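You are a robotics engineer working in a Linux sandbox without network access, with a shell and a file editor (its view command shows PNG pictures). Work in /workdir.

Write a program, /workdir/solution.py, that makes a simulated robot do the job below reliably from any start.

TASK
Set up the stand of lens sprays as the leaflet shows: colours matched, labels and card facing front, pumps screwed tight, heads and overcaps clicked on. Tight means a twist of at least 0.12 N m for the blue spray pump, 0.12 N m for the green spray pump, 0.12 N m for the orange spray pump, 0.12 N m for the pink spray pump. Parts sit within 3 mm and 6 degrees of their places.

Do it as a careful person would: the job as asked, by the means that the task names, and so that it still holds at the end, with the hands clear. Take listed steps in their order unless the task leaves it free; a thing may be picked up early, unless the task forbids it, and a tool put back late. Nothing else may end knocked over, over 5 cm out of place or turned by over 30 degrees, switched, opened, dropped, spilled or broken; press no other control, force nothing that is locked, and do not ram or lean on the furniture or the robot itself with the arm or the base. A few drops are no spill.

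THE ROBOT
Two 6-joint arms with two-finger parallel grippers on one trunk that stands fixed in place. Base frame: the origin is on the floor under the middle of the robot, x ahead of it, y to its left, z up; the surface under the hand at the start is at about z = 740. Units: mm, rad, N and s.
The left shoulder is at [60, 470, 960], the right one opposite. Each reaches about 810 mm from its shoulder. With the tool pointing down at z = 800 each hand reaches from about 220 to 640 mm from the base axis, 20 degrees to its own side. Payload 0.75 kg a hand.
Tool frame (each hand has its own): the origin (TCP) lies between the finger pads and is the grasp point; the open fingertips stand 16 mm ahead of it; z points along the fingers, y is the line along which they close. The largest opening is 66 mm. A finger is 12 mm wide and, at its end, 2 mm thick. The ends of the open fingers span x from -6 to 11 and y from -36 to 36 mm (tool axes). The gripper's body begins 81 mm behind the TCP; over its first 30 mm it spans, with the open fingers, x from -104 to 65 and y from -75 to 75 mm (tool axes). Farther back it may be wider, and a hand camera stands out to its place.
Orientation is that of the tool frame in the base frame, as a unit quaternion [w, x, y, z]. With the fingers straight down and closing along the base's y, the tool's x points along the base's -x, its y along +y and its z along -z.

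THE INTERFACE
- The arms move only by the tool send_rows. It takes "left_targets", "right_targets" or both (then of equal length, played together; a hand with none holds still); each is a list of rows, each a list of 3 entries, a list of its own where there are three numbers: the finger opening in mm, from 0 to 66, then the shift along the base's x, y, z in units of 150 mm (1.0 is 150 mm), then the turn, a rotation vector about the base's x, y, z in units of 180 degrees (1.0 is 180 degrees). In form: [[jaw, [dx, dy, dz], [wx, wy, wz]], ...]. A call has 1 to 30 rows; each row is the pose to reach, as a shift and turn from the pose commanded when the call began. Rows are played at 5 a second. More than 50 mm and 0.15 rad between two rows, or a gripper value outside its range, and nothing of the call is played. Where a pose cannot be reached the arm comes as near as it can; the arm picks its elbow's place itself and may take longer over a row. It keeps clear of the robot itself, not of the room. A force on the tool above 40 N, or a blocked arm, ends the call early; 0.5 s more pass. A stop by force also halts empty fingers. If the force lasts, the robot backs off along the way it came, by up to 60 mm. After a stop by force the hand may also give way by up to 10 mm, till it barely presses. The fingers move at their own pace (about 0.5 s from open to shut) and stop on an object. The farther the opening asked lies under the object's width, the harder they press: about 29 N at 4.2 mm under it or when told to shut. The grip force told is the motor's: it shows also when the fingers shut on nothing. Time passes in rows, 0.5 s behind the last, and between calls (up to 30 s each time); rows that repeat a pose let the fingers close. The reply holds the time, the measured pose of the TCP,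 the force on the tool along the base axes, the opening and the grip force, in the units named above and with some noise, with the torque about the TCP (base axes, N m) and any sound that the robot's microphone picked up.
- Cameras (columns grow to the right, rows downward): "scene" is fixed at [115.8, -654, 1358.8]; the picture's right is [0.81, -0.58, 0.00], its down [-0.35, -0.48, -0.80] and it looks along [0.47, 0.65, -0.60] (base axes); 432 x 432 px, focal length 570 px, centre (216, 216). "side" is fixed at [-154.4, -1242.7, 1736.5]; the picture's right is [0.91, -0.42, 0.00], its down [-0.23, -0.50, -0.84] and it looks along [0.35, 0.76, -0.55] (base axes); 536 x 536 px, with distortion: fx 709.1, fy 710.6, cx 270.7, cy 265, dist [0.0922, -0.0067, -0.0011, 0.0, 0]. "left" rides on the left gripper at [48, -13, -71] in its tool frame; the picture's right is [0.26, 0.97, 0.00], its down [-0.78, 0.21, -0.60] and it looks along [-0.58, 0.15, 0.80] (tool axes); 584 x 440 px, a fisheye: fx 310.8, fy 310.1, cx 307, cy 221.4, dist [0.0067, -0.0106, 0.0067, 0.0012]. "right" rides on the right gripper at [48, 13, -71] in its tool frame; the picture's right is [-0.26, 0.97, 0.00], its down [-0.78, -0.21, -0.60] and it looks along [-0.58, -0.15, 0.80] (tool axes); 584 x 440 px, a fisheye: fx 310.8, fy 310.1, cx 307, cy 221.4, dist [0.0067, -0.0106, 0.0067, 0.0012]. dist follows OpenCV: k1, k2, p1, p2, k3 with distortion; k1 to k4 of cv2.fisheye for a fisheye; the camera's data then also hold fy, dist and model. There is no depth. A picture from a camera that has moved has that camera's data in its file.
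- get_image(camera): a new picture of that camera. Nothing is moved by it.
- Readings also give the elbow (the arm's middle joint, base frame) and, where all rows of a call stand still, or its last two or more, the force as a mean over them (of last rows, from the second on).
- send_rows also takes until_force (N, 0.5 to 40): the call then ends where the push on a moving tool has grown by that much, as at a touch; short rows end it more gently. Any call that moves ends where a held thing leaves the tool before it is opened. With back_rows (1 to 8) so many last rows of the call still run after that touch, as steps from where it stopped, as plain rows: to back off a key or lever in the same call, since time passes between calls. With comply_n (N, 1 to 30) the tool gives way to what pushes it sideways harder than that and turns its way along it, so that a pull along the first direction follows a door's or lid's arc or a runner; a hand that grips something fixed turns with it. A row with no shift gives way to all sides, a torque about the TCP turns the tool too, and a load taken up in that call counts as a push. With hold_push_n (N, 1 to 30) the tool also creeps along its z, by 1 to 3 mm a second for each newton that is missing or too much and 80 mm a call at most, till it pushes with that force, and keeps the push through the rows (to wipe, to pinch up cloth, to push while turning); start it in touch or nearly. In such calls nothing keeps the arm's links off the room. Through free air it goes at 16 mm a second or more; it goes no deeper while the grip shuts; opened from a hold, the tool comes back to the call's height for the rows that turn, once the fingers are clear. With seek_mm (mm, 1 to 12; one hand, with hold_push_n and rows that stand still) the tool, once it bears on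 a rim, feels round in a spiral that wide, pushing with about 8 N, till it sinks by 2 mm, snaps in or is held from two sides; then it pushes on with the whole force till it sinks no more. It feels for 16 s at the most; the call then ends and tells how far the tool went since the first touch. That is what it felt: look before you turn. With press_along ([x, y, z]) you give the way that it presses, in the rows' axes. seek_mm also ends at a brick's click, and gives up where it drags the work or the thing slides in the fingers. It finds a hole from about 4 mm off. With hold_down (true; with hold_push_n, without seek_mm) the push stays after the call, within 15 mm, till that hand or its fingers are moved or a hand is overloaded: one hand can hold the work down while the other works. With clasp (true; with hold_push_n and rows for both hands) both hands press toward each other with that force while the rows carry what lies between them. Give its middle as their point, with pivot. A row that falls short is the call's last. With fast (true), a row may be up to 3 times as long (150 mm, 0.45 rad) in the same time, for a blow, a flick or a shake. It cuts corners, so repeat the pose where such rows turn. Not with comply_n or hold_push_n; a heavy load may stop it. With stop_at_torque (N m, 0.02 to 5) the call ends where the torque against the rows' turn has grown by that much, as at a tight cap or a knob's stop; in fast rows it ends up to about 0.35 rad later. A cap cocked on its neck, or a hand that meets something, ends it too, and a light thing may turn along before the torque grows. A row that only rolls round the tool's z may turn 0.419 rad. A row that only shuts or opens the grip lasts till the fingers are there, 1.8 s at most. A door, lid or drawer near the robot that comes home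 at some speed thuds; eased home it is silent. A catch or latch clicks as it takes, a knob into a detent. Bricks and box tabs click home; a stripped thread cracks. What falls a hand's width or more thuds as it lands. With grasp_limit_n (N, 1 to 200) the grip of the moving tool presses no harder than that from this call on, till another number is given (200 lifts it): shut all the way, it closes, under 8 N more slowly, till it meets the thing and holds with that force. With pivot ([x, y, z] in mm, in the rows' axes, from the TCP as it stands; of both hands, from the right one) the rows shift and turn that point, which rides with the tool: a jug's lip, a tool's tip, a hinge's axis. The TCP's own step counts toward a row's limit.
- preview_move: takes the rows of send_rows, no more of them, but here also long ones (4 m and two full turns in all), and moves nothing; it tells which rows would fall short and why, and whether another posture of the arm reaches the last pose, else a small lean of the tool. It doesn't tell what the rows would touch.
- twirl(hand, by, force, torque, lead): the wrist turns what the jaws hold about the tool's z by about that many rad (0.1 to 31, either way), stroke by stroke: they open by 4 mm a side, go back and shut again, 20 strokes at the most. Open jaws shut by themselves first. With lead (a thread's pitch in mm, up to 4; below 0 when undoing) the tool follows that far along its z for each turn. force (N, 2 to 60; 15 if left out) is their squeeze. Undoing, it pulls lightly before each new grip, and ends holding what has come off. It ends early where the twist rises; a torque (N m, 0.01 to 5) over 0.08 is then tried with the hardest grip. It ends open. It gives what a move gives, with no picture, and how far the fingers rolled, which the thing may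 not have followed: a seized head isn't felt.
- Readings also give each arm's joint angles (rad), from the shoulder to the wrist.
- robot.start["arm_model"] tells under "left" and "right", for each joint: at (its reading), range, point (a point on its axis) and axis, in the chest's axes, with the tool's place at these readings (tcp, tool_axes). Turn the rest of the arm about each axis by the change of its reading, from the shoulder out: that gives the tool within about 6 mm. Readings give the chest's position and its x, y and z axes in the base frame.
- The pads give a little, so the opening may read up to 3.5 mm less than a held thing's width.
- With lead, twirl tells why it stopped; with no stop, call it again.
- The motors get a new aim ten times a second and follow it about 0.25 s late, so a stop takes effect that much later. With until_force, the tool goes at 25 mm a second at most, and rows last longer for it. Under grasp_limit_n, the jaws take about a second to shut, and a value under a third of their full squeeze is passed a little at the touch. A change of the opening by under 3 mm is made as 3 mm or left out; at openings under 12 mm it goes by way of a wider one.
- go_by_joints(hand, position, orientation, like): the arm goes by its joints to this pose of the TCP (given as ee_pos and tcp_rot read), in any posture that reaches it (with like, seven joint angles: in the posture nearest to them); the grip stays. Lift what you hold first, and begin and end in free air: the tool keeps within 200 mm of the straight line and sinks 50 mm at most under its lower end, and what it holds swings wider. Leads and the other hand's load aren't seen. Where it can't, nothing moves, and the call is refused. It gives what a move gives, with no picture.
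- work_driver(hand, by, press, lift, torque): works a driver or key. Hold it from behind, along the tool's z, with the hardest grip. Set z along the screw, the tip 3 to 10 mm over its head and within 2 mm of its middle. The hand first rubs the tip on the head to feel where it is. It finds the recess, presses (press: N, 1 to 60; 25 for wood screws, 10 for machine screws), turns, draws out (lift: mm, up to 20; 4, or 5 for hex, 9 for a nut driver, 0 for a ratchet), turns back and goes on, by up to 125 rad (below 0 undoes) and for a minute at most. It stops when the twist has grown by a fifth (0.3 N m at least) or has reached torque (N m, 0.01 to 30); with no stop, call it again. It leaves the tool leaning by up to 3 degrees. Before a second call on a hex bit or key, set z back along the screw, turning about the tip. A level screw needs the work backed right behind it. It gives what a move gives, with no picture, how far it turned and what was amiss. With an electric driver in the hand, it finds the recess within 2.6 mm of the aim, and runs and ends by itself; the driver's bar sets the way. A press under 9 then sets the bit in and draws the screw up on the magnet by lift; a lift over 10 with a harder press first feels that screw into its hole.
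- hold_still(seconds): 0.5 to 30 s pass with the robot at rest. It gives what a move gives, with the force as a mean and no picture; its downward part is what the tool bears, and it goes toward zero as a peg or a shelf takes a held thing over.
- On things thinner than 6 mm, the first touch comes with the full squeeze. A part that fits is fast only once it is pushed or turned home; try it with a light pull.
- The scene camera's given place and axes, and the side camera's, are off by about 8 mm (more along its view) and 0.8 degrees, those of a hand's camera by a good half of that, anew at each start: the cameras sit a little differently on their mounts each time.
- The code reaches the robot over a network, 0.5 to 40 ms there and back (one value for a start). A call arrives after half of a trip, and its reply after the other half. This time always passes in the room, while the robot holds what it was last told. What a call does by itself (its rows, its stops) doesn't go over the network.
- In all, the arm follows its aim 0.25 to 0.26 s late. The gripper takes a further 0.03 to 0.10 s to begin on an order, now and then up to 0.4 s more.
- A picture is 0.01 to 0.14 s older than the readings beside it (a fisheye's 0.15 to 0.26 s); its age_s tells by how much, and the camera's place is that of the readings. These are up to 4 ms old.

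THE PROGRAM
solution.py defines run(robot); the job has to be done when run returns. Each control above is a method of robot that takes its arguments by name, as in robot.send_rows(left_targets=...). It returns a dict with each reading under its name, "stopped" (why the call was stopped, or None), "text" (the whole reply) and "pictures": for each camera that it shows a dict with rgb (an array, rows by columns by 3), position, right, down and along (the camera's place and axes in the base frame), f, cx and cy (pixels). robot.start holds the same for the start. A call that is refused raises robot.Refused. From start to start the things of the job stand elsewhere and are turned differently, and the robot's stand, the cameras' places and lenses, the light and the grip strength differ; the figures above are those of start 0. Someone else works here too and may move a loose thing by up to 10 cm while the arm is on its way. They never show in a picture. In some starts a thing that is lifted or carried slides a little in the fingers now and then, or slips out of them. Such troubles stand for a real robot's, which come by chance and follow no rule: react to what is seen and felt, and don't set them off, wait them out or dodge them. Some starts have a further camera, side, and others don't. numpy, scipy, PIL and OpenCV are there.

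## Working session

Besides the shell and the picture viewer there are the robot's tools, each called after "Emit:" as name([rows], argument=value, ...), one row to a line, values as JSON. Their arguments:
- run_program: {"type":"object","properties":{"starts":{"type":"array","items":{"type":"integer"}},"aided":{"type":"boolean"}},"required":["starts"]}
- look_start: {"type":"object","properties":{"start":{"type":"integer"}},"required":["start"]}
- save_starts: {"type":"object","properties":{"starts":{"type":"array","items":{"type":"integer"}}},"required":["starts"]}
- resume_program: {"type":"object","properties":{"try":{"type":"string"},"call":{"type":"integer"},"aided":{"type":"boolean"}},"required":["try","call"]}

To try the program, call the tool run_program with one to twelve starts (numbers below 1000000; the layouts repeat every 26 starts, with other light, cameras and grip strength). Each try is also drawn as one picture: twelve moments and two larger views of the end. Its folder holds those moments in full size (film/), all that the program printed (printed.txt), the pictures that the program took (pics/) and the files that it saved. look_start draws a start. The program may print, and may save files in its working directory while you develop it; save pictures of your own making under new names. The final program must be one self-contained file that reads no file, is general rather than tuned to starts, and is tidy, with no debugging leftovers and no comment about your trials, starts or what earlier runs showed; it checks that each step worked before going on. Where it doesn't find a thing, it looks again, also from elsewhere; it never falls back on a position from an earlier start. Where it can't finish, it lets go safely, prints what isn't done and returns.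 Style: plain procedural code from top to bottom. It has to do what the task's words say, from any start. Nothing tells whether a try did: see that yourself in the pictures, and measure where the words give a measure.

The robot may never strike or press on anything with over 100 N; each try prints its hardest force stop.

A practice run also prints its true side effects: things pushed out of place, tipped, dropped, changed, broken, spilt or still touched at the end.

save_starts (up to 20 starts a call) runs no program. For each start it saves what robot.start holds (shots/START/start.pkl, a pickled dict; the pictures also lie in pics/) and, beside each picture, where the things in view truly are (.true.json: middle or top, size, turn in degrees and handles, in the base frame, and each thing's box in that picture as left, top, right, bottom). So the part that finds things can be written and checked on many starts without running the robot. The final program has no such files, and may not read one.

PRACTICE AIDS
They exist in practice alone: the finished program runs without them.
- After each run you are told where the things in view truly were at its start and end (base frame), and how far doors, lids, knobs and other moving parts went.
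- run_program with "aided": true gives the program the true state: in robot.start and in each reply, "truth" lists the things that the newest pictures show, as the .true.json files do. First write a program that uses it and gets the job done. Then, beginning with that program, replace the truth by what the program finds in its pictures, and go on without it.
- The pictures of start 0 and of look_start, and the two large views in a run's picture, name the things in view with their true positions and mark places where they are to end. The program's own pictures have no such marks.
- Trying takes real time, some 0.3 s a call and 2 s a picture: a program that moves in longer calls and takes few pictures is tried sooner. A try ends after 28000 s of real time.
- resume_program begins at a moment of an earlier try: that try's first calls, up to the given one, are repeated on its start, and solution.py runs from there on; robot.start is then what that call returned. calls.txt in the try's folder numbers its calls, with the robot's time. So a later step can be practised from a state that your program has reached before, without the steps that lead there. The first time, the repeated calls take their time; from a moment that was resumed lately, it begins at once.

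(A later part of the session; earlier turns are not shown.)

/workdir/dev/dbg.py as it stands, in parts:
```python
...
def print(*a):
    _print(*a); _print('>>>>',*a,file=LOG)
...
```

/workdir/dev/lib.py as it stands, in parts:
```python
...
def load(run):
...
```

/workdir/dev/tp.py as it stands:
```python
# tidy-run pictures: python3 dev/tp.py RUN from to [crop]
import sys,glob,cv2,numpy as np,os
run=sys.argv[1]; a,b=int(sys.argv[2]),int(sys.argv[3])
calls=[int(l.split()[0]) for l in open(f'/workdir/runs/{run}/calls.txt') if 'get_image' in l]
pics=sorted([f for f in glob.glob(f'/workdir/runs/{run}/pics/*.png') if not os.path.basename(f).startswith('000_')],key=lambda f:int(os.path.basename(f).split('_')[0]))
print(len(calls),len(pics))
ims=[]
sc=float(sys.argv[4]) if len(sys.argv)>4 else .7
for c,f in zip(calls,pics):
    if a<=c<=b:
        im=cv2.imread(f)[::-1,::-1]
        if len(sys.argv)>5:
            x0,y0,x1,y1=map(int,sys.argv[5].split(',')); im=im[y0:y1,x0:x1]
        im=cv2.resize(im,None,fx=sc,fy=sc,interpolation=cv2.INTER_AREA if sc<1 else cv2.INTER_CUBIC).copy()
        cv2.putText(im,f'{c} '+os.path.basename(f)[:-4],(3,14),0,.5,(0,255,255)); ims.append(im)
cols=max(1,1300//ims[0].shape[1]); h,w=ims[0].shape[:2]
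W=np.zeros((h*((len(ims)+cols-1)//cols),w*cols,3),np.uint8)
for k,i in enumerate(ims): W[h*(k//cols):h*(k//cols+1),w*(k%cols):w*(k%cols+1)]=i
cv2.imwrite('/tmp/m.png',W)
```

```bash
cd /workdir && cat src/d_shape.py src/e_see.py
```

```text
# ---------------------------------------------------------------- shapes
# A thing is a dict with its kind, its colour and its pose: in the base frame, or in the tool
# frame of the hand that holds it. Its own z points up and its front faces its own -x.

COLOURS = ("blue", "green", "orange", "pink")
FIXED = ("mat", "stand", "holder", "fixtures")
POCKETS = {colour: np.array([-14.5, 90 - 60 * k, 10]) for k, colour in enumerate(COLOURS)}
SEATS = {"pump": 62 * UP, "head": 23 * UP, "cap": 14.9 * UP}
SLOT, GROOVE = np.array([30.5, 0, 10]), np.array([120.0, 160, 0])


def solid(corners, paint=None, rounding=0.0):
    """A convex solid: corners, face planes, and points on its edges with both faces' normals."""
    corners = np.asarray(corners, float)
    hull, edges = ConvexHull(corners), []
    normals = hull.equations[:, :3]
    for face, neighbours in enumerate(hull.neighbors):
        for k, other in enumerate(neighbours):
            if other > face and normals[face] @ normals[other] < 0.9999:
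                a, b = corners[np.delete(hull.simplices[face], k)]
                count = int(np.ceil(norm(b - a) ** 0.75 / 1.6))
                edges += [[a + (b - a) * (i + 0.5) / count, unit(b - a), normals[face], normals[other]]
                          for i in range(count)]
    middle = (corners.min(0) + corners.max(0)) / 2
    return {"corners": corners, "planes": np.unique(hull.equations.round(4), axis=0), "paint": paint, "rounding": rounding,
            "edges": np.array(edges), "middle": middle, "radius": norm(corners - middle).max()}


def block(half_x, half_y, low, high, corner=0.0, paint=None, rounding=0.0, at=(0, 0)):
    """An upright prism with rounded corners: one radius, or one for each corner."""
    angles = (np.arange(24) + 0.5) * 15 * DEG
    ring, corner = np.c_[np.cos(angles), np.sin(angles)], np.repeat(np.broadcast_to(corner, 4), 6)[:, None]
    ring = np.sign(ring) * ((half_x, half_y) - corner) + ring * corner * 1.004 + at
    return solid([[x, y, z] for x, y in np.unique(ring, axis=0) for z in (low, high)], paint, rounding)


def rod(radius, low, high, paint=None, rounding=0.0):
    return block(radius, radius, low, high, radius, paint, rounding)


def finger(side, stations):
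    return solid([[x, PAD[1] + side * y, z] for z, x0, x1, y0, y1 in stations for x in (x0, x1) for y in (y0, y1)])


PAD, FINGERTIP = np.array([2.7, 0.7, 0]), np.array([7.6, 0.7, 16])
FINGER = np.array([[16, -2.1, 7.6, 0, 2.65], [-20, -14.9, 15.1, 3.55, 17.4], [-36, -22, 18.5, 5, 24],
                   [-47, -27, 26, 6, 28], [-80, -24, 22, 7, 28]])
SHAPES = {
    "bottle": [block(16.7, 16.7, 0, 62, 3.8, "own"), rod(8.2, 58, 74, "own")],
    "pump": [rod(12.55, 0, 14.8, "own", 1.6), rod(8.95, 10, 20.1, "own", 1.8), rod(1.95, 20.1, 29.9, "white", 1.7),
             rod(1.5, -50, 3, "white")],
    "head": [block(6.65, 6.65, 0, 14.1, (3.2, 3.2, 6.65, 6.65), "own"),
             solid(rod(2.15, 6.4, 6.8)["corners"] @ turn(1, np.pi / 2) + 9.5 * UP, "white")],
    "cap": [rod(11, 0, 26.8, "own")],
    "card": [block(1.5, 110, 0, 170)] + [block(0.1, 24.4, 24, 117.3, 0, colour, at=(-1.6, 53.75 * (1.5 - k)))
                                         for k, colour in enumerate(COLOURS)],
    "stand": [block(44.8, 134.9, 0, 30, 6, "dark"), block(1.9, 110.5, 28.4, 28.5, 0, "shade", at=SLOT[:2])] + [
        block(17.4, 17.4, 28.4, 28.5, 0, "shade", at=place[:2]) for place in POCKETS.values()],
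    "holder": [block(13.8, 120.5, 0, 17, at=GROOVE[:2]), block(1.85, 110.3, 16.9, 17, 0, "shade", at=GROOVE[:2])],
    "fixtures": [block(20, 120, 0, 56, at=(117, -168)), block(30, 400, -10, 290, at=(185, -335)),
                 block(170, 150, -10, 60, at=(-25, -480)), block(20, 900, -10, 600, at=(305, 0))],
    "mat": [block(171, 295, -9, 0, at=(-24, 0)), block(600, 900, -30, -9)],
}
FINGERS = {side: [finger(side, FINGER[:3]), finger(side, FINGER[2:])] for side in (-1, 1)}


def the(kind, colour=None):
    if (kind, colour) not in STATE["things"]:
        raise Failed(f"the {colour} {kind} is not found")
    return STATE["things"][kind, colour]


def place_of(thing, view=None):
    """A thing's pose in the base frame, now or when a picture was taken."""
    if not thing.get("hand"):
        return thing["pose"]
    return (view["hands"][thing["hand"]][0] if view else tool_pose(thing["hand"])) @ thing["pose"]


def riders(base):
    """The things that sit on a base, and those that sit on them."""
    seated = [thing for thing in STATE["things"].values() if thing.get("base") is base]
    return seated + [top for thing in seated for top in riders(thing)]


def put(thing, frame):
    """Gives a thing a new pose; its riders go along."""
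    change = frame @ inverse(thing["pose"])
    for rider in riders(thing):
        rider["pose"] = change @ rider["pose"]
    thing["pose"] = frame


def seat_on(thing, base, seat):
    """Has a thing sit on a base, at a pose in the base's frame."""
    put(thing, base["pose"] @ seat)
    thing.update(base=base, seat=seat)


def paint_of(thing, part):
    return thing["colour"] if part["paint"] == "own" else part["paint"]


def crossing(part, frame, eye, points, grow):
    """Where lines from an eye (0) through points (1) enter a solid; infinite if they miss it."""
    back = inverse(frame)
    start, way = apply(back, eye), (points - eye) @ back[:3, :3].T
    if norm(np.cross(part["middle"] - start, unit(way))).min() > part["radius"] + grow:
        return np.full(len(points), np.inf)
    gap, speed = part["planes"] @ np.append(start, 1) - grow, way @ part["planes"][:, :3].T + 1e-9
    enter = np.where(speed < 0, -gap / speed, 0).max(1)
    return np.where(enter < np.where(speed > 0, -gap / speed, np.inf).min(1), enter, np.inf)


def among(item, items):
    return any(item is other for other in items)


def in_sight(view, points, things=(), part=None, paint=None):
    """Which points neither fingers nor things hide; the given things, or this part of them, don't count.

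    With a paint, things of that paint also hide the points that lie before them.
    """
    eye, clear = view["eye"][:3, 3], np.ones(len(points), bool)
    if not len(points):
        return clear
    reached = 1 - 1.5 / norm(points - eye)
    for tool, jaw in view["hands"].values():
        for side, pieces in FINGERS.items():
            for piece in pieces:
                clear &= crossing(piece, tool @ pose((0, side * jaw / 2, 0)), eye, points, 1.0) > 1
    for other in STATE["things"].values():
        for piece in SHAPES[other["kind"]] if other["kind"] != "mat" else ():
            if piece["paint"] == "shade":
                continue
            if not among(other, things) or (part is not None and piece is not part):
                alike = paint is not None and paint_of(other, piece) == paint
                enter = crossing(piece, place_of(other, view), eye, points, 3.0 if alike else 0.4)
                clear &= np.isinf(enter) if alike else enter > reached
    return clear
# ---------------------------------------------------------------- measuring things in pictures

HUES = {"blue": (222, 32, 0.35), "green": (125, 48, 0.3), "orange": (22, 13, 0.68), "pink": (335, 30, 0.33)}


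def ramp(values, middle, width):
    return np.clip((values - middle) / width + 0.5, 0, 1)


def likeness(rgb, paint):
    """How much colours look like a paint, from 0 to 1."""
    hsv = cv2.cvtColor(np.float32(rgb).reshape(-1, 1, 3) / 255, cv2.COLOR_RGB2HSV).reshape(np.shape(rgb))
    hue, strength, light = np.moveaxis(hsv, -1, 0)
    if paint == "dark":
        return ramp(-light, -0.45, 0.2) * ramp(rgb[..., 2] + 14.0 - 0.85 * rgb[..., 0], 0, 14)
    if paint == "shade":
        return -2 * np.log(light + 0.05)
    if paint == "white":
        return ramp(-strength, -0.3, 0.25)
    middle, spread, least = HUES[paint]
    return ramp(spread - np.abs(wrap((hue - middle) * DEG)) / DEG, 0, 8) * ramp(strength, least, 0.14) * ramp(light, 0.1, 0.06)


def outline(view, thing, part, frame):
    """A part's outline as far as it shows: points in the thing's frame, pixels, outward directions."""
    points, along, first, second = np.moveaxis(part["edges"], 1, 0)
    to_eye = apply(inverse(frame), view["eye"][:3, 3]) - points
    rim = (first * to_eye).sum(1) * (second * to_eye).sum(1) < 0
    points, along, outward = points[rim], along[rim], unit(first + second)[rim]
    across = unit(np.cross(along, to_eye[rim]))
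    across *= np.sign((across * outward).sum(1))[:, None]
    points = points + part["rounding"] * (outward[:, 2:] > 0) * (across - outward / (outward * first[rim]).sum(1)[:, None])
    pixels, ahead, outside = (project(view, apply(frame, p)) for p in (points, points + along, points + across))
    normals = unit((ahead - pixels)[:, ::-1] * (1, -1))
    normals *= np.sign((normals * (outside - pixels)).sum(1))[:, None]
    keep = in_picture(view, pixels, 6)
    keep[keep] = in_sight(view, apply(frame, points[keep]), [thing], None if part["paint"] == "shade" else part)
    return points[keep], pixels[keep], normals[keep]


def find_edges(view, pixels, normals, paint, reach):
    """The three likeliest edges along each normal: how many pixels out they lie, and their worth."""
    steps = np.arange(-reach - 4, reach + 4.5)
    spots = pixels[:, None] + steps[:, None] * normals[:, None]
    line = np.mean([sample(view["rgb"], spots + aside * normals[:, None, ::-1] * (1, -1)) for aside in (-1.2, 0, 1.2)], 0)
    windows = np.lib.stride_tricks.sliding_window_view(line, 7, axis=1)
    step = norm(windows @ np.array([0, 0.35, 0.65, 0, -0.65, -0.35, 0]))
    worth = step ** 2 / (step ** 2 + (0.1 * norm(windows.mean(-1)) + 6) ** 2)
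    drop = 0 if paint is None else np.lib.stride_tricks.sliding_window_view(
        likeness(line, paint), 7, axis=1) @ np.array([1, 1, 1, 0, -1, -1, -1]) / 3
    before, peak, after = step[:, :-2], step[:, 1:-1], step[:, 2:]
    worth = (worth * np.clip(0.45 + 0.55 * drop, 0, 1))[:, 1:-1] * (peak >= before) * (peak > after)
    shifts = steps[4:-4] + np.clip(0.5 * (before - after) / np.minimum(before - 2 * peak + after, -1e-3), -0.5, 0.5)
    best = np.argsort(-worth, axis=1)[:, :3]
    return np.take_along_axis(shifts, best, 1), np.take_along_axis(worth, best, 1)


def match_edges(slopes, shifts, worths, spread, guesses, widths):
    """The unknowns that put most outline points on an edge, and the worth of each point's edge."""
    for width in widths:
        misses = shifts - (guesses @ slopes.T)[..., None]
        pulls = worths * np.exp(-0.5 * (misses / width[:, None]) ** 2)
        chosen = pulls.argmax(2)[..., None]
        pull, miss = (np.take_along_axis(values, chosen, 2)[..., 0] for values in (pulls, misses))
        weighted = slopes.T * (0.6 * pull / width ** 2)[:, None]
        merit = 0.6 * pull.sum(1) - 0.5 * ((guesses / spread) ** 2).sum(1)
        guesses = guesses + np.linalg.solve(weighted @ slopes + np.diag(spread ** -2.0), (
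            (weighted * miss[:, None]).sum(2) - guesses / spread ** 2)[..., None])[..., 0]
    return guesses[merit.argmax()], pull[merit.argmax()]


def fit(thing, views, spread, reach=8.0, swivel=0.0):
    """Moves a thing with its riders till their outlines lie on the pictures' edges; returns how well they do.

    spread: how far the pose may be off along and about each axis; swivel: and about the thing's
    own z; reach: how far to look, in mm.
    """
    if not views:
        return 0.0
    begin, middle = thing["pose"], SHAPES[thing["kind"]][0]["middle"]
    parts = [(member, part, inverse(begin) @ member["pose"])
             for member in [thing] + riders(thing) for part in SHAPES[member["kind"]]]
    sizes = np.array([view["focal"][0] / norm(apply(place_of(thing, view), middle) - view["eye"][:3, 3]) for view in views])
    play_of = [0.1 if view["hand"] == thing.get("hand") or len(views) == 1 else 0.35 for view in views]
    spread = np.maximum(np.r_[spread, swivel, 0.15, np.repeat(play_of, 3)], 1e-6)
    unknown, chance = np.zeros(len(spread)), np.random.default_rng(0)
    for span in (reach, max(reach / 3, 1.5), 1.5):
        lines = [(np.zeros((0, len(spread))), np.zeros((0, 3)), np.zeros((0, 3)), np.zeros(0))]
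        for number, view in enumerate(views):
            own = slice(8 + 3 * number, 11 + 3 * number)
            frame = moved(place_of(thing, view), unknown[own])
            carrier = (frame @ inverse(thing["pose"]))[:3, :3]
            for member, part, seat in parts:
                points, pixels, normals = outline(view, member, part, frame @ seat)
                if len(points) < 3:
                    continue
                shifts, worths = find_edges(view, pixels, normals, paint_of(member, part),
                                            int(np.clip(span * sizes[number], 3, 45)))
                points, slope = apply(seat, points), np.zeros((len(points), len(spread)))
                slope[:, own] = np.stack([((project(view, apply(frame, points) + 0.1 * axis) - pixels) * normals).sum(1) * 10
                                          for axis in np.eye(3)], 1)
                slope[:, :3] = slope[:, own] @ carrier
                slope[:, 3:6] = np.cross((points - middle) @ thing["pose"][:3, :3].T, slope[:, :3])
                slope[:, 6] = slope[:, 3:6] @ thing["pose"][:3, 2]
                shifts, slope[:, 7] = shifts + (slope @ unknown)[:, None], 1
                lines.append((slope, shifts, worths, np.full(len(points), sizes[number])))
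        slopes, shifts, worths, scales = (np.concatenate(column) for column in zip(*lines))
        count = int(np.clip(12000 / (len(slopes) + 1), 2, 60)) if span == reach else 1
        guesses = np.tile(unknown, (count, 1))
        guesses[1:, :7] += chance.normal(size=(count - 1, 7)) * spread[:7]
        widths = [np.maximum(scales * span * share, 0.8) for share in (0.3, 0.3, 0.2, 0.12, 0.07, 0.04, 0.04, 0.04)]
        unknown, pull = match_edges(slopes, shifts, worths, spread, guesses, widths)
        rot = spin(unknown[3:6]) @ begin[:3, :3] @ turn(2, unknown[6])
        put(thing, pose(apply(begin, middle) + unknown[:3] - rot @ middle, rot))
    return pull.sum() / max(len(pull), 15)


def find_mount(hand, views):
    """Finds how a camera sits on its hand from the edges of the open fingers."""
    view = dict(views[0], rgb=np.percentile([v["rgb"] for v in views], 75, axis=0).astype(np.uint8))
    (tip, back, front, _, thick), (root, far_back, far_front, far_inner, far_outer) = FINGER[:2]
    lines = [((back, 0, tip), (far_back, far_inner, root), 14), ((front, thick, tip), (far_front, far_outer, root), 14),
             ((back, 0, tip), (front, 0, tip), 5)]
    points = np.vstack([np.linspace(a, b, count + 2)[1:-1] for a, b, count in lines])
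    along = np.vstack([np.tile(unit(np.subtract(b, a)), (count, 1)) for a, b, count in lines])
    points = points + (0, view["hands"][hand][1] / 2, 0)
    points, along = np.vstack([points, points * (1, -1, 1)]) + (0, PAD[1], 0), np.vstack([along, along * (1, -1, 1)])

    def seen(mount, where):
        view["eye"] = pose(view["mount"][:3, 3] + mount[:3], spin(mount[3:6]) @ view["mount"][:3, :3])
        return project(view, where)

    mount, spread = np.zeros(7), np.array([4, 4, 6, 0.008, 0.008, 0.008, 0.2])
    for reach in (40, 25, 12, 6, 3):
        pixels = seen(mount, points)
        normals = unit((seen(mount, points + along) - pixels)[:, ::-1] * (1, -1))
        inside = np.repeat(pixels.reshape(2, -1, 2).mean(1), len(points) // 2, 0)
        normals *= np.sign(((pixels - inside) * normals).sum(1))[:, None]
        shift, worth = (values[:, 0] for values in find_edges(view, pixels, normals, "shade", reach))
        found = worth > 0.6
        slopes = np.stack([((seen(mount + step, points) - pixels) * normals).sum(1) * 1e4
                           for step in np.eye(7) * 1e-4], 1)[found] + np.eye(7)[6]
        misses = shift[found] + slopes[:, :6] @ mount[:6]
        for _ in range(5):
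            weight = 6 / (1 + ((misses - slopes @ mount) / (reach / 3)) ** 2)
            mount = np.linalg.solve((slopes.T * weight) @ slopes + np.diag(spread ** -2.0), (slopes.T * weight) @ misses)
    if (np.abs(misses - slopes @ mount) < 1).sum() < 45:
        raise Failed(f"the fingers are not found in the {hand} camera's pictures")
    STATE["mount"][hand], STATE["lens"][hand] = mount[:6], view
```

```bash
cd /workdir && python3 dev/tp.py 035_start214 1669 1789 0.37
```

```text
445 445
```

View /tmp/m.png

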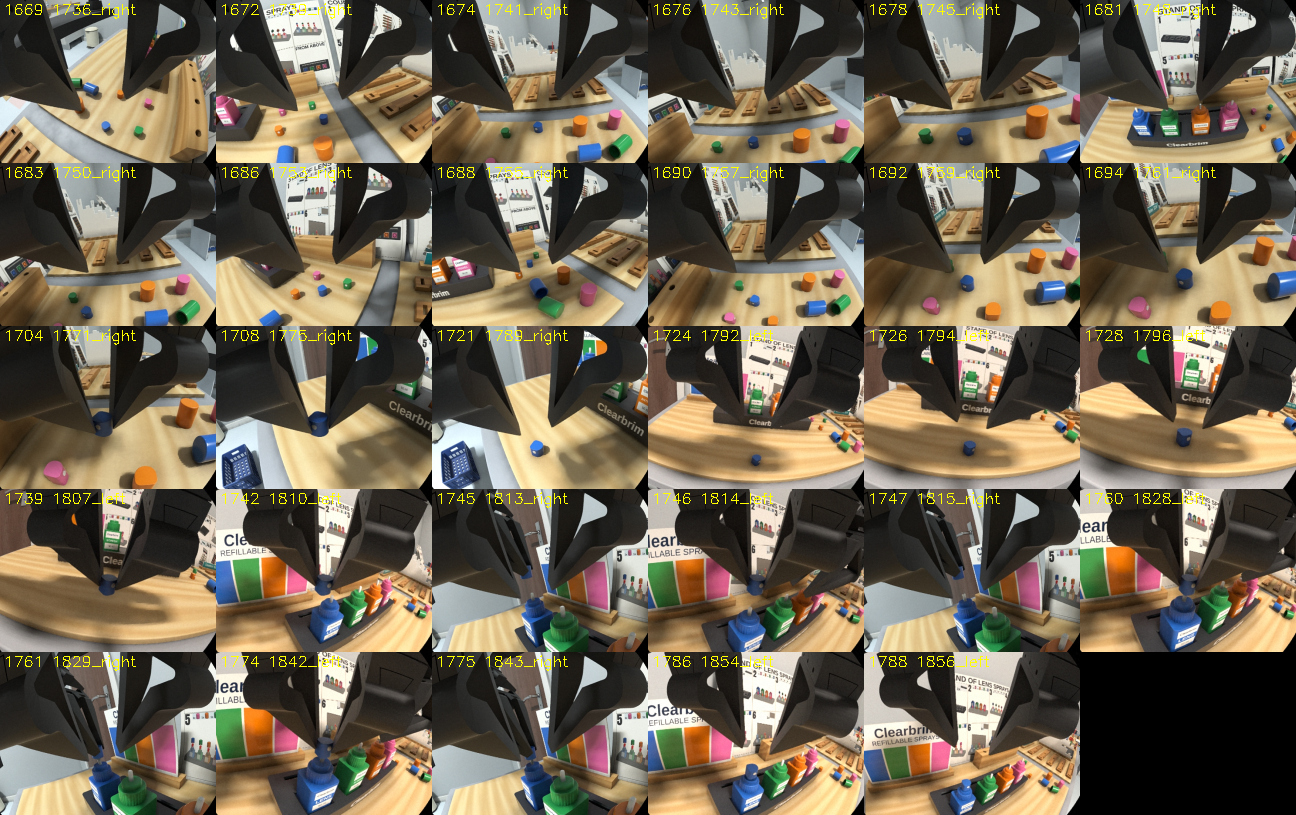

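```bash
cd /workdir && python3 dev/tp.py 035_start214 1891 1949 1.6 180,200,380,400
```

```text
445 445
```

View /tmp/m.png

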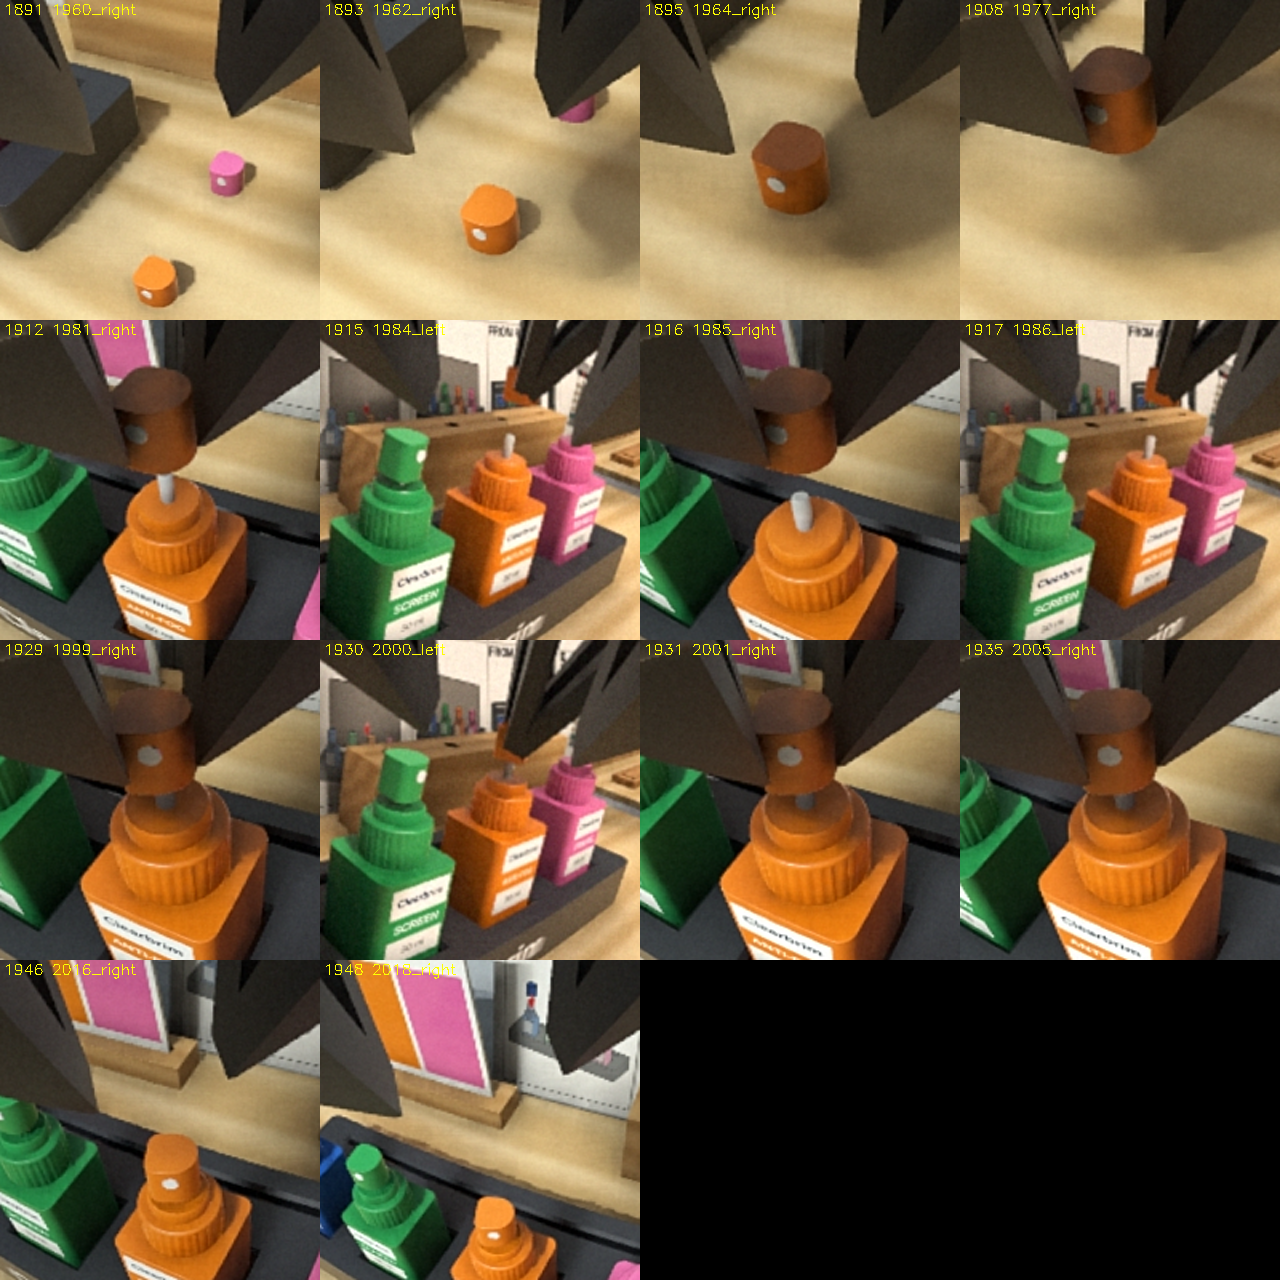

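```bash
cd /workdir && python3 dev/tp.py 035_start214 1724 1789 1.6 180,200,380,400; cat mk.sh dev/stop.py dev/j.py dev/dbg.py; cat src/b_move.py
```

```text
445 445
#!/bin/bash
cd /workdir; cat src/[a-y]_*.py dev/dbg.py dev/common.py "$@" > solution.py; python3 -m py_compile solution.py
python3 dev/dups.py
STOP=None; MOST=16
def ONLY(parts): return COLOURS


def run(robot):
  try:
    if 'SAVED' in globals():
        restore(robot); job(robot,STATE['parts'],STATE['done'])
    else: job(robot)
  except Enough: print("enough")
  finally: dump()
import pickle, time, copy, base64, zlib
np.set_printoptions(precision=2, suppress=True, linewidth=170)
STEERS=[]; VIEWS=[]; TEXTS=[]; _MARKS={}; BASE=[0]; TRUTH=[None]
_look=look
def look(hand):
    v=_look(hand); v['things']=copy.deepcopy(STATE['things']); v['truth']=TRUTH[0]; VIEWS.append(dict(v,rgb=None,call=BASE[0]+len(TEXTS),jpg=cv2.imencode('.jpg',v['rgb'],[cv2.IMWRITE_JPEG_QUALITY,93,cv2.IMWRITE_JPEG_SAMPLING_FACTOR,cv2.IMWRITE_JPEG_SAMPLING_FACTOR_444])[1])); v.pop('things'); v.pop('truth'); return v
def snapshot():
    s={k:v for k,v in STATE.items() if k not in('robot','dbg','views')}; s['lens']={h:dict(v,rgb=np.zeros((440,584,0))) for h,v in s.get('lens',{}).items()}; s['reading']={k:v for k,v in s['reading'].items() if k!='pictures'}
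    return copy.deepcopy(s)
def mark(name):
    _MARKS[name]=(BASE[0]+len(TEXTS),snapshot()); note('MARK',name,_MARKS[name][0])
def dump():
    LOG.flush()
    for i in range(0,len(VIEWS),200): pickle.dump(VIEWS[i:i+200],open('v%04d.pkl'%i,'wb'))
    pickle.dump((None,snapshot(),STATE['robot'].start.get('truth')),open('views.pkl','wb')); pickle.dump(STEERS,open('steers.pkl','wb'))
    pickle.dump(TEXTS,open('texts.pkl','wb')); mark('end'); pickle.dump(_MARKS,open('marks.pkl','wb'))
_print=print; LOG=open('log.txt','w'); TROUBLES=[0]
class Enough(Exception): pass
def print(*a):
    _print(*a); _print('>>>>',*a,file=LOG)
def note(*a):
    _print('%4d'%len(VIEWS),*[str(x).replace('np.float64','').replace('np.int64','') if not isinstance(x,float) else round(x,2) for x in a],file=LOG); LOG.flush()
    if a[0]=='TROUBLE':
        TROUBLES[0]+=1
        if TROUBLES[0]>=MOST: raise Enough()
_call=call
def call(name,**k):
    r=_call(name,**k); TEXTS.append((name,r['text'])); TRUTH[0]=r.get('truth')
    extra=[l for l in r['text'].split('\n') if not l.startswith(('stops so far','clock','left_','right_','chest','left joints','right joints'))]
    if extra and name!='get_image' and name!='go_by_joints': note('  SAID',' | '.join(extra)[:200])
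    return r
def restore(robot):
    n,s=pickle.loads(zlib.decompress(base64.b64decode(SAVED))); STATE['snaps']=0; STATE.update(s); STATE['robot']=robot; BASE[0]=n
    if not STATE.get('lens'): STATE['lens']={h:look(h) for h in HANDS}
    return STATE['things']
# ---------------------------------------------------------------- moving the soft arms
# Joint angles here are true ones: the reading plus the calibrated offset. The motors' aim
# lies beyond them by the sag under gravity, the friction and a bias that is learnt on the way.

FRICTION = np.array([0.0012, 0.012, 0.005, 0.0035, 0.005, 0.003])
STIFFNESS = np.array([400.0, 250, 220, 150, 100, 20]) * 1000


def call(name, **arguments):
    try:
        reply = getattr(STATE["robot"], name)(**arguments)
    except STATE["robot"].Refused as refusal:
        raise Failed(f"{name} was refused: {refusal}")
    if "left_ee_pos" in reply:
        STATE["reading"] = reply
    heard = reply["text"].partition("heard:")[2]
    STATE["snaps"] = max(STATE["snaps"] + ("snap" in heard) - ("pop" in heard), 0)
    return reply


def read_arm(hand, reading):
    """Joint angles and tool pose as the motors report them."""
    q = np.array(reading[hand + "_joint angles"], float)[[0, 1, 3, 4, 5, 6]]
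    return q, pose(reading[hand + "_ee_pos"], forward(hand, q)[:3, :3])


def joints(hand):
    return read_arm(hand, STATE["reading"])[0] + STATE["offset"][hand]


def tool_pose(hand, reading=None):
    q, tool = read_arm(hand, reading or STATE["reading"])
    return moved(forward(hand, q + STATE["offset"][hand]), tool[:3, 3] - forward(hand, q)[:3, 3])


def opening(hand):
    return STATE["reading"][hand + "_grip_width"]


def sag(hand, q):
    tool, _, axes = linkage(hand, q)
    lever = axes @ np.cross(tool[:3, 2], -UP)
    fore = np.cos(q[1] + q[2] - np.pi / 2)
    return np.array([0, 16 * (np.sin(q[1] + ELBOW_BEND) + 0.6 * fore + 0.15 * lever[1]),
                     7 * (fore + 0.25 * lever[2]), 10 * lever[3], 6 * lever[4], 0]) / 1000


def play(hand, aims, jaw=None, pace=30.0, rest=0, **options):
    """Takes the motors' aim through joint angles, at so many mm a row."""
    if jaw is not None:
        STATE["jaw"][hand] = float(np.clip(jaw, 0, 66))
    path = [STATE["aim"][hand]]
    for aim in np.clip(np.reshape(aims, (-1, 6)), *JOINT_STOPS):
        line = np.linspace(path[-1], aim, 9)
        tools = forward(hand, line)
        turns = norm(rotvec(tools[1:, :3, :3] @ tools[:-1, :3, :3].swapaxes(1, 2)))
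        rows = max(8 * norm(np.diff(tools[:, :3, 3], axis=0)).max() / pace, 8 * turns.max() / 0.14,
                   np.abs(aim - path[-1]).max() / 0.2, 1)
        path += list(np.linspace(path[-1], aim, int(np.ceil(rows)) + 1)[1:])
    path = path[1:] + [path[-1]] * rest
    for part in np.array_split(np.array(path), (len(path) + 23) // 24):
        begin, tools = forward(hand, STATE["aim"][hand]), forward(hand, part)
        shifts = (tools[:, :3, 3] - begin[:3, 3]) / 150
        turns = rotvec(tools[:, :3, :3] @ begin[:3, :3].T) / np.pi
        rows = [[STATE["jaw"][hand], s.tolist(), t.tolist()] for s, t in zip(shifts, turns)]
        reply = call("send_rows", **{hand + "_targets": rows}, **options)
        if reply["stopped"] or "out of reach" in reply["text"]:
            STATE["knocks"] += "force" in (reply["stopped"] or "")
            resume(hand, OTHER[hand])
            raise Failed(f"the {hand} arm was stopped: {reply['stopped'] or 'out of reach'}")
        STATE["aim"][hand] = part[-1]


def resume(*hands):
    """Gives the motors of some arms a known aim, at the places where these are."""
    for hand in hands:
        STATE["aim"][hand], STATE["drag"][hand] = joints(hand) - STATE["offset"][hand], np.zeros(6)
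        STATE["known"][hand] = False
    for hand in hands:
        aim = np.clip(STATE["aim"][hand] - sag(hand, joints(hand)) + STATE["bias"][hand], *JOINT_STOPS)
        tool = forward(hand, aim)
        call("go_by_joints", hand=hand, position=tool[:3, 3].tolist(),
             orientation=np.roll(Rotation.from_matrix(tool[:3, :3]).as_quat(), 1).tolist(),
             like=np.insert(aim, 2, 0).tolist())
        STATE["aim"][hand], STATE["known"][hand] = aim, True


def drive(hand, path, force=None, point=None, **options):
    """Goes through true joint angles; with a force, the arm leans on a point with it."""
    aims, last, drag = [], joints(hand), STATE["drag"][hand]
    for q in path:
        drag = np.where(np.abs(q - last) > 0.0012, np.sign(q - last), drag)
        aim = q - STATE["offset"][hand] - sag(hand, q) + FRICTION * drag + STATE["bias"][hand]
        if force is not None:
            aim = aim + jacobian(hand, q, point)[:3].T @ force / STIFFNESS
        aims.append(aim)
        last = q
    STATE["drag"][hand] = drag
    play(hand, aims, **options)


def learn_bias(hand):
    """After a move in free air: what the aim holds beyond sag and friction."""
    q = joints(hand)
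    bias = STATE["aim"][hand] - q + STATE["offset"][hand] + sag(hand, q) - FRICTION * STATE["drag"][hand]
    STATE["bias"][hand] = np.clip(bias, -0.035, 0.035)


def line_to(hand, goal, step=12.0):
    """Joint angles along the straight way to a tool pose."""
    begin = tool_pose(hand)
    shift, twist = goal[:3, 3] - begin[:3, 3], rotvec(goal[:3, :3] @ begin[:3, :3].T)
    share = np.linspace(0, 1, int(max(norm(shift) / step, norm(twist) / 0.1)) + 2)[1:, None]
    tools = pose(begin[:3, 3] + share * shift, spin(share * twist) @ begin[:3, :3])
    path = np.clip(solve_joints(hand, tools), *(JOINT_STOPS + STATE["offset"][hand]))
    if norm((forward(hand, path) - tools)[:, :3, 3]).max() > 15 or path[:, 4].min() < 0.05:
        raise Failed(f"the {hand} arm cannot reach along its way")
    return path


def slide(hand, goal, step=12.0, **options):
    drive(hand, line_to(hand, goal, step), **options)
    learn_bias(hand)


def miss_at(hand, goal, spot, height=None):
    """How far a spot of the tool, and the tool's turn, are off a goal once the shoulder has swung it to a height."""
    tool = tool_pose(hand)
    miss = np.r_[apply(tool, spot) - apply(goal, spot), rotvec(tool[:3, :3] @ goal[:3, :3].T)]
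    swing = jacobian(hand, joints(hand), apply(tool, spot))[:, 1]
    return miss if height is None else miss + swing * (height - miss[2]) / swing[2]


def nudge(hand, change, sinking):
    """Changes the motors' aim a little, and by the friction where a light joint turns back or the shoulder begins to sink."""
    drag = np.where(np.abs(change) > (0.0003, np.inf, np.inf, 0.0008, 0.0008, 0.003), np.sign(change), STATE["drag"][hand])
    drag[1] = 1 if sinking else drag[1]
    aim = STATE["aim"][hand] + change + 0.7 * FRICTION * (drag - STATE["drag"][hand])
    STATE["drag"][hand] = drag
    play(hand, [aim], pace=4)


def steer(hand, spot, miss, drop, follow):
    """One small step: the shoulder drops, the other joints follow by their own measure, the light ones undo a miss."""
    slopes, light = jacobian(hand, joints(hand), apply(tool_pose(hand), spot)), [0, 3, 4, 5]
    weight, change = np.r_[3, 3, 0.5, np.full(3, 70.0)], np.zeros(6)
    part = slopes[:, light] * weight[:, None]
    change[light] = -np.linalg.solve(part.T @ part + 150 * np.eye(4), part.T @ (miss * weight * (1, 1, 0, 1, 1, 1)))
    whole = slopes * np.repeat([1, 300], 3)[:, None]
    plumb = np.linalg.solve(whole.T @ whole + np.diag([0, 0, 2500, 0, 0, 0]), -whole[2])
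    change += plumb * follow
    change[1] -= (drop + follow * slopes[2] @ plumb) / slopes[2, 1]
    nudge(hand, change, drop)


def descend(hand, goal, spot, entry=0.0, lowest=0.0, step=4.0, within=0.45):
    """Lowers a spot of the tool along the plumb line through its goal, steering it to the entry.

    It bears on something when it lags more than the sticky shoulder usually makes it.
    Returns the height over the goal at which it ends.
    """
    lag, usual, waited, hover = 0.0, None, 0, max(entry + 2, lowest)
    level = height = miss_at(hand, goal, spot)[2]
    trace = []
    for _ in range(60):
        near, guided = entry - 1.5 < height < entry + 5, height < entry - 0.5
        miss = miss_at(hand, goal, spot, entry if near else level)
        astray = not guided and norm(miss[:2]) > within
        wait = astray and height < hover + 1.5 and waited < 7
        bears = lag - (4.0 if usual is None else usual) > (4.5 if height < entry + 2 else 15)
        skids = guided and lowest < 0 and norm(miss[:2]) > 6
        if bears or skids or STATE["snaps"] or (height < lowest + 0.8 and not wait):
            break
        drop = 0 if wait else min(step, height - (hover if height > hover + 1.5 else lowest))
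        follow, level = (0, entry) if near else (level - height + drop / 2, height - drop / 2)
        steer(hand, spot, 0.8 * miss * astray, drop, follow)
        sunk = height - miss_at(hand, goal, spot)[2]
        if drop and sunk > max(0.4 * drop, 0.9):
            usual = max(lag, lag + drop - sunk, -np.inf if usual is None else usual)
        lag, waited, height = lag + (drop - sunk) * (drop > 0), waited + wait, height - sunk
        trace.append("(%.1f)%.1f/%.1f" % (norm(miss[:2]), drop, sunk))
    note("    desc", " ".join(trace), miss[:2], round(height, 1), "STOP" * bool(bears), "SKID" * bool(skids))
    return height


def rub(hand, goal, spot):
    """Moves a spot that bears on a rim round its goal in a growing spiral; tells whether it sinks."""
    height = miss_at(hand, goal, spot)[2]
    trace = []
    for step in range(24):
        aside = turn(2, step * 50 * DEG)[:, 0] * (0.8 + 0.12 * step)
        steer(hand, spot, 0.8 * miss_at(hand, moved(goal, aside), spot), 0.2, 0)
        trace.append("%.1f,%.1f,%.1f" % tuple(miss_at(hand, goal, spot)[:3]))
        if miss_at(hand, goal, spot)[2] < height - 1.5:
            break
    note("    RUB", step, round(height, 1), " ".join(trace), STATE["reading"][hand + "_wrist_force"])
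    return miss_at(hand, goal, spot)[2] < height - 1.5


def lift(hand, height, aside=0.0):
    """Draws the hand up, unless its load snaps on; no joint is sent on ahead of those that stick."""
    begin = moved(tool_pose(hand), aside)
    drive(hand, line_to(hand, moved(begin, 4 * UP)), pace=4)
    for _ in range(int(height / 5) + 7):
        risen = (tool_pose(hand) - begin)[2, 3]
        note("   lift", (tool_pose(hand) - begin)[:3, 3], rotvec(tool_pose(hand)[:3, :3] @ begin[:3, :3].T) / DEG)
        if STATE["snaps"]:
            return
        if risen > height - 3:
            return learn_bias(hand)
        play(hand, [STATE["aim"][hand] + 0.85 * (solve_joints(hand, moved(begin, (risen + 7) * UP)) - joints(hand))], pace=4)
    raise Failed(f"the {hand} hand's load is stuck")


def set_jaw(hand, jaw, **options):
    play(hand, [], jaw=jaw, rest=3, **options)


def take_over(robot):
    STATE.update(robot=robot, reading=robot.start, things={}, lens={}, known={}, snaps=0, knocks=0)
    for name in ("offset", "mount", "aim", "drag", "bias"):
        STATE[name] = {hand: np.zeros(6) for hand in HANDS}
    STATE["jaw"] = {hand: 66.0 for hand in HANDS}
    resume(*HANDS)
```

View /tmp/m.png

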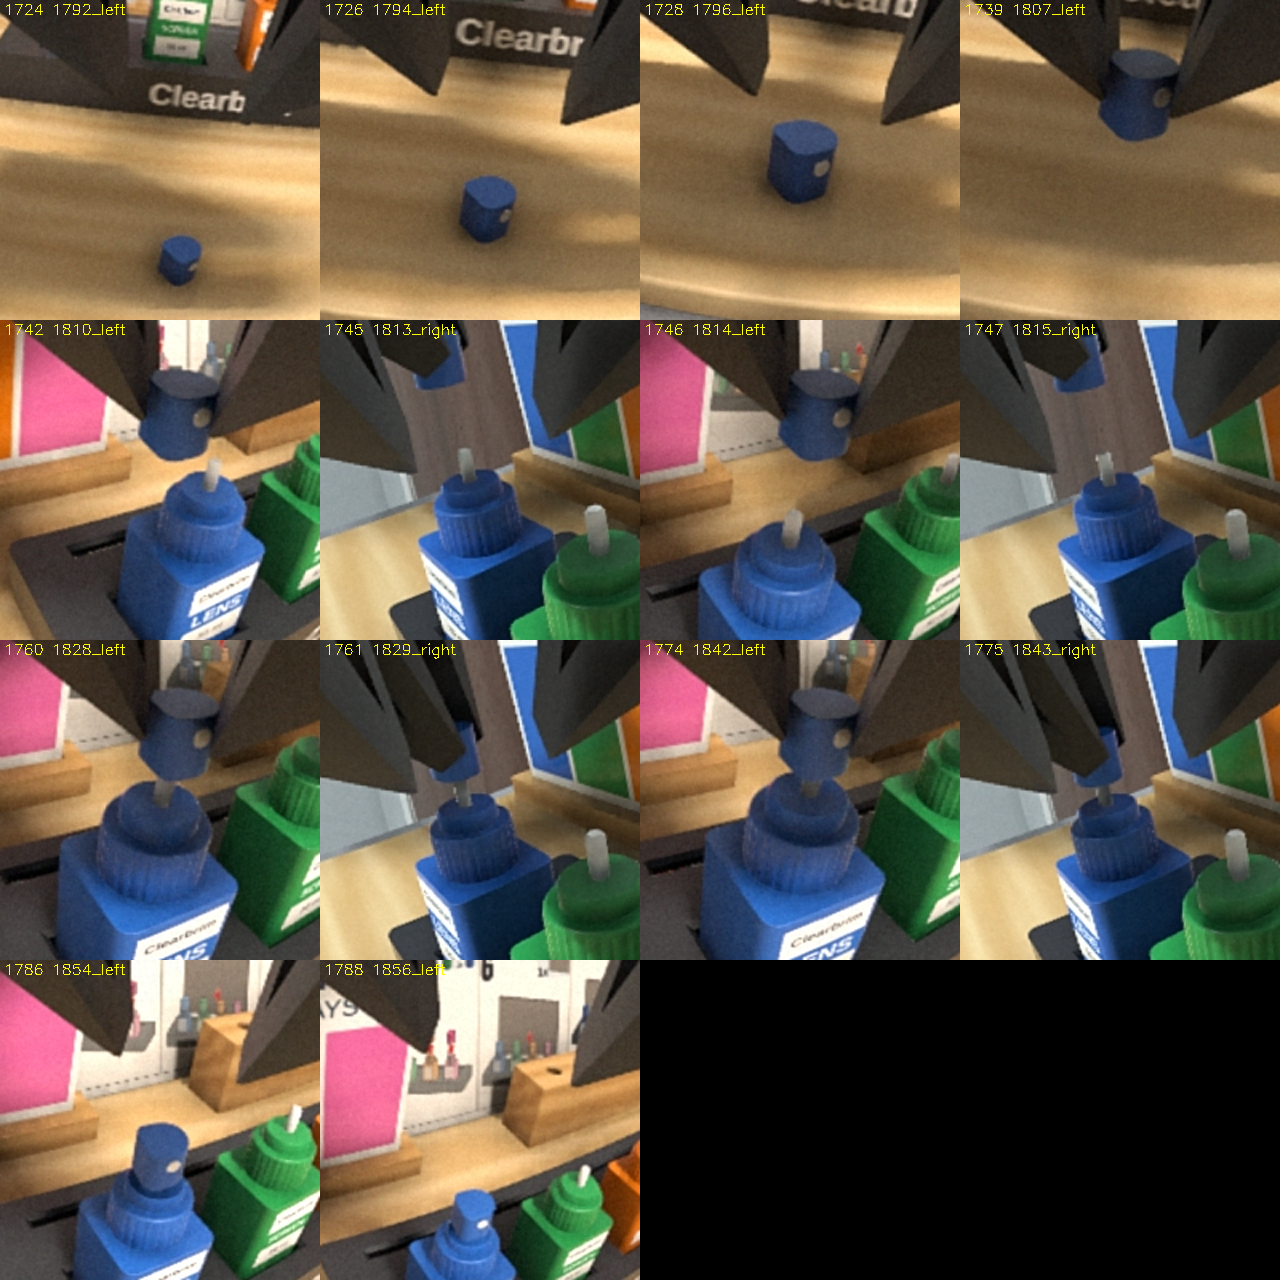

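```bash
cd /workdir && cat dev/save.py dev/common.py; python3 - <<'E'
import pickle,glob
for d in sorted(glob.glob('/workdir/runs/034_*')+glob.glob('/workdir/runs/032_*')):
    m=pickle.load(open(d+'/marks.pkl','rb'))
    print(d[14:],{k:v[0] for k,v in m.items() if k.startswith(('head','cap_b','end'))})
E
grep -h "RESULT.*head" runs/032_*/log.txt runs/034_*/log.txt | head -20
```

```text
import pickle,sys,base64,zlib,os
run,name=sys.argv[1:3]
if os.path.exists(f'runs/{run}/marks.pkl'): m=pickle.load(open(f'runs/{run}/marks.pkl','rb'))[name]
else:
    s=pickle.load(open(f'runs/{run}/views.pkl','rb'))[1]; s['reading'].pop('pictures',None); s['reading'].pop('truth',None); m=(int(name),s)
open('dev/saved.py','w').write('SAVED=%r\n'%base64.b64encode(zlib.compress(pickle.dumps(m))))
print('call',m[0])
KIND={'bottle':'bottle','pump':'pump','head':'head','overcap':'cap','card':'card'}
def from_truth(truth):
    th={}
    for t in truth:
        w=t['name'].split()
        if w[-1] not in KIND: continue
        kind=KIND[w[-1]]; col=w[0] if kind!='card' else None
        R=turn(2,(t['yaw']+90)*DEG)
        if t['tilt']>45: R=turn(2,t['yaw']*DEG)@turn(1,90*DEG)
        cz={'bottle':37,'pump':-10,'head':7,'cap':13.5,'card':85}[kind]
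        th[kind,col]=dict(kind=kind,colour=col,pose=pose(np.array(t['centre'])-R@[0,0,cz],R))
    C=th['card',None]['pose'][:3,3]
    for k in FIXED: th[k,None]=dict(kind=k,colour=None,pose=pose(C+(-117,-160,-1)))
    return th
def aided_world(robot):
    take_over(robot)
    views=survey()
    tr={}
    for r in [robot.start]+[call('get_image',camera='scene')]:
        for t in r['truth']: tr[t['name']]=t
    th=STATE['things']=from_truth(tr.values())
    for k,t in th.items():
        if k[0] in('fixtures','mat'): continue
        fit(t,views,[4,4,3,0,0.03*(k[0]=='card'),0.2*has_heading(t)])
    for k in('fixtures','mat'): th[k,None]['pose']=th['stand',None]['pose']
    return th
def truth(*names):
    r=call('get_image',camera='scene')
    for t in r['truth']:
        if any(n in t['name'] for n in names): note('TRUE',t['name'],t['centre'],t['yaw'],t['tilt'],t['foot_top_z'])
def seat(col): return STATE['things']['stand',None]['pose']@pose((-14,90-60*COLOURS.index(col),10))
032_start1 {'head_orange': 956, 'head_blue': 1020, 'cap_blue': 1198, 'end': 1396}
032_start10 {'head_blue': 994, 'head_green': 1090, 'cap_blue': 1158, 'end': 1462}
032_start11 {'head_blue': 961, 'head_green': 1055, 'cap_blue': 1159, 'end': 1433}
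032_start14 {'head_pink': 1129, 'head_green': 1191, 'end': 1576}
032_start16 {'head_pink': 841, 'head_orange': 999, 'end': 1305}
032_start20 {'head_orange': 918, 'head_blue': 984, 'cap_blue': 1174, 'end': 1352}
032_start22 {'head_blue': 793, 'head_pink': 865, 'cap_blue': 936, 'end': 1201}
032_start24 {'head_green': 945, 'head_orange': 1062, 'end': 1533}
032_start3 {'head_orange': 908, 'head_blue': 968, 'cap_blue': 1140, 'end': 1310}
032_start6 {'head_pink': 1126, 'head_orange': 1200, 'end': 1685}
032_start7 {'head_pink': 808, 'end': 1048}
032_start9 {'head_orange': 881, 'head_pink': 955, 'end': 1342}
034_start185 {'head_blue': 719, 'head_orange': 898, 'cap_blue': 984, 'end': 1136}
034_start194 {'head_orange': 698, 'head_blue': 850, 'cap_blue': 1040, 'end': 1124}
034_start27 {'head_green': 798, 'head_blue': 943, 'end': 1024}
034_start30 {'head_orange': 677, 'head_green': 854, 'end': 1146}
034_start31 {'head_blue': 735, 'head_orange': 905, 'cap_blue': 1002, 'end': 1143}
034_start34 {'head_green': 653, 'head_pink': 712, 'end': 962}
034_start35 {'head_blue': 661, 'head_green': 766, 'cap_blue': 842, 'end': 1011}
034_start39 {'head_orange': 646, 'head_pink': 839, 'end': 1097}
034_start40 {'head_orange': 987, 'head_green': 1074, 'end': 1336}
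034_start43 {'head_pink': 655, 'head_orange': 905, 'end': 1142}
034_start45 {'head_green': 831, 'head_blue': 956, 'cap_blue': 1135, 'end': 1211}
034_start48 {'head_pink': 654, 'head_green': 781, 'end': 869}
 191 RESULT orange head [ 0.3  -0.12 -0.45] 0.72 [0.43 0.37]
 216 RESULT blue head [-0.41 -0.08  0.56] 0.84 [0.68 0.58]
 202 RESULT blue head [-0.38 -0.08  0.38] 3.75 [0.65 0.53]
 216 RESULT green head [-0.44 -0.47  0.72] 1.09 [0.62 0.11]
 184 RESULT blue head [-0.38 -0.15  0.41] 0.32 [0.69 0.58]
 219 RESULT pink head [-0.41  0.05  0.45] -0.6 [0.62 0.13]
 242 RESULT green head [-0.03  0.01 -0.04] 2.74 [0.71 0.6 ]
 163 RESULT pink head [-0.08 -0.04  0.03] -0.8 [0.58 0.49]
 198 RESULT orange head [-0.06 -0.01 -0.01] -0.56 [0.44 0.06]
 188 RESULT orange head [-0.37 -0.81  0.57] -2.03 [0.51 0.42]
 212 RESULT blue head [-0.29 -0.08  0.27] -0.19 [0.69 0.43]
 162 RESULT blue head [-0.2  -0.26  0.11] -0.98 [0.69 0.58]
 181 RESULT pink head [-1.    0.16  1.18] 1.3 [0.55 0.04]
 205 RESULT green head [ 0.1  -0.03 -0.13] 0.23 [0.58 0.11]
 249 RESULT orange head [ 0.37 -0.17 -0.56] -1.37 [0.45 0.39]
 184 RESULT orange head [-0.47  0.18  0.38] 0.17 [0.45 0.04]
 204 RESULT blue head [-0.83 -0.11  1.07] 1.06 [0.63 0.11]
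 249 RESULT pink head [-0.04 -0.03 -0.11] -0.38 [0.52 0.08]
 265 RESULT orange head [-0.52 -0.56  0.74] -0.07 [0.52 0.1 ]
 203 RESULT pink head [-0.51  0.08  0.61] 0.58 [0.59 0.11]
```

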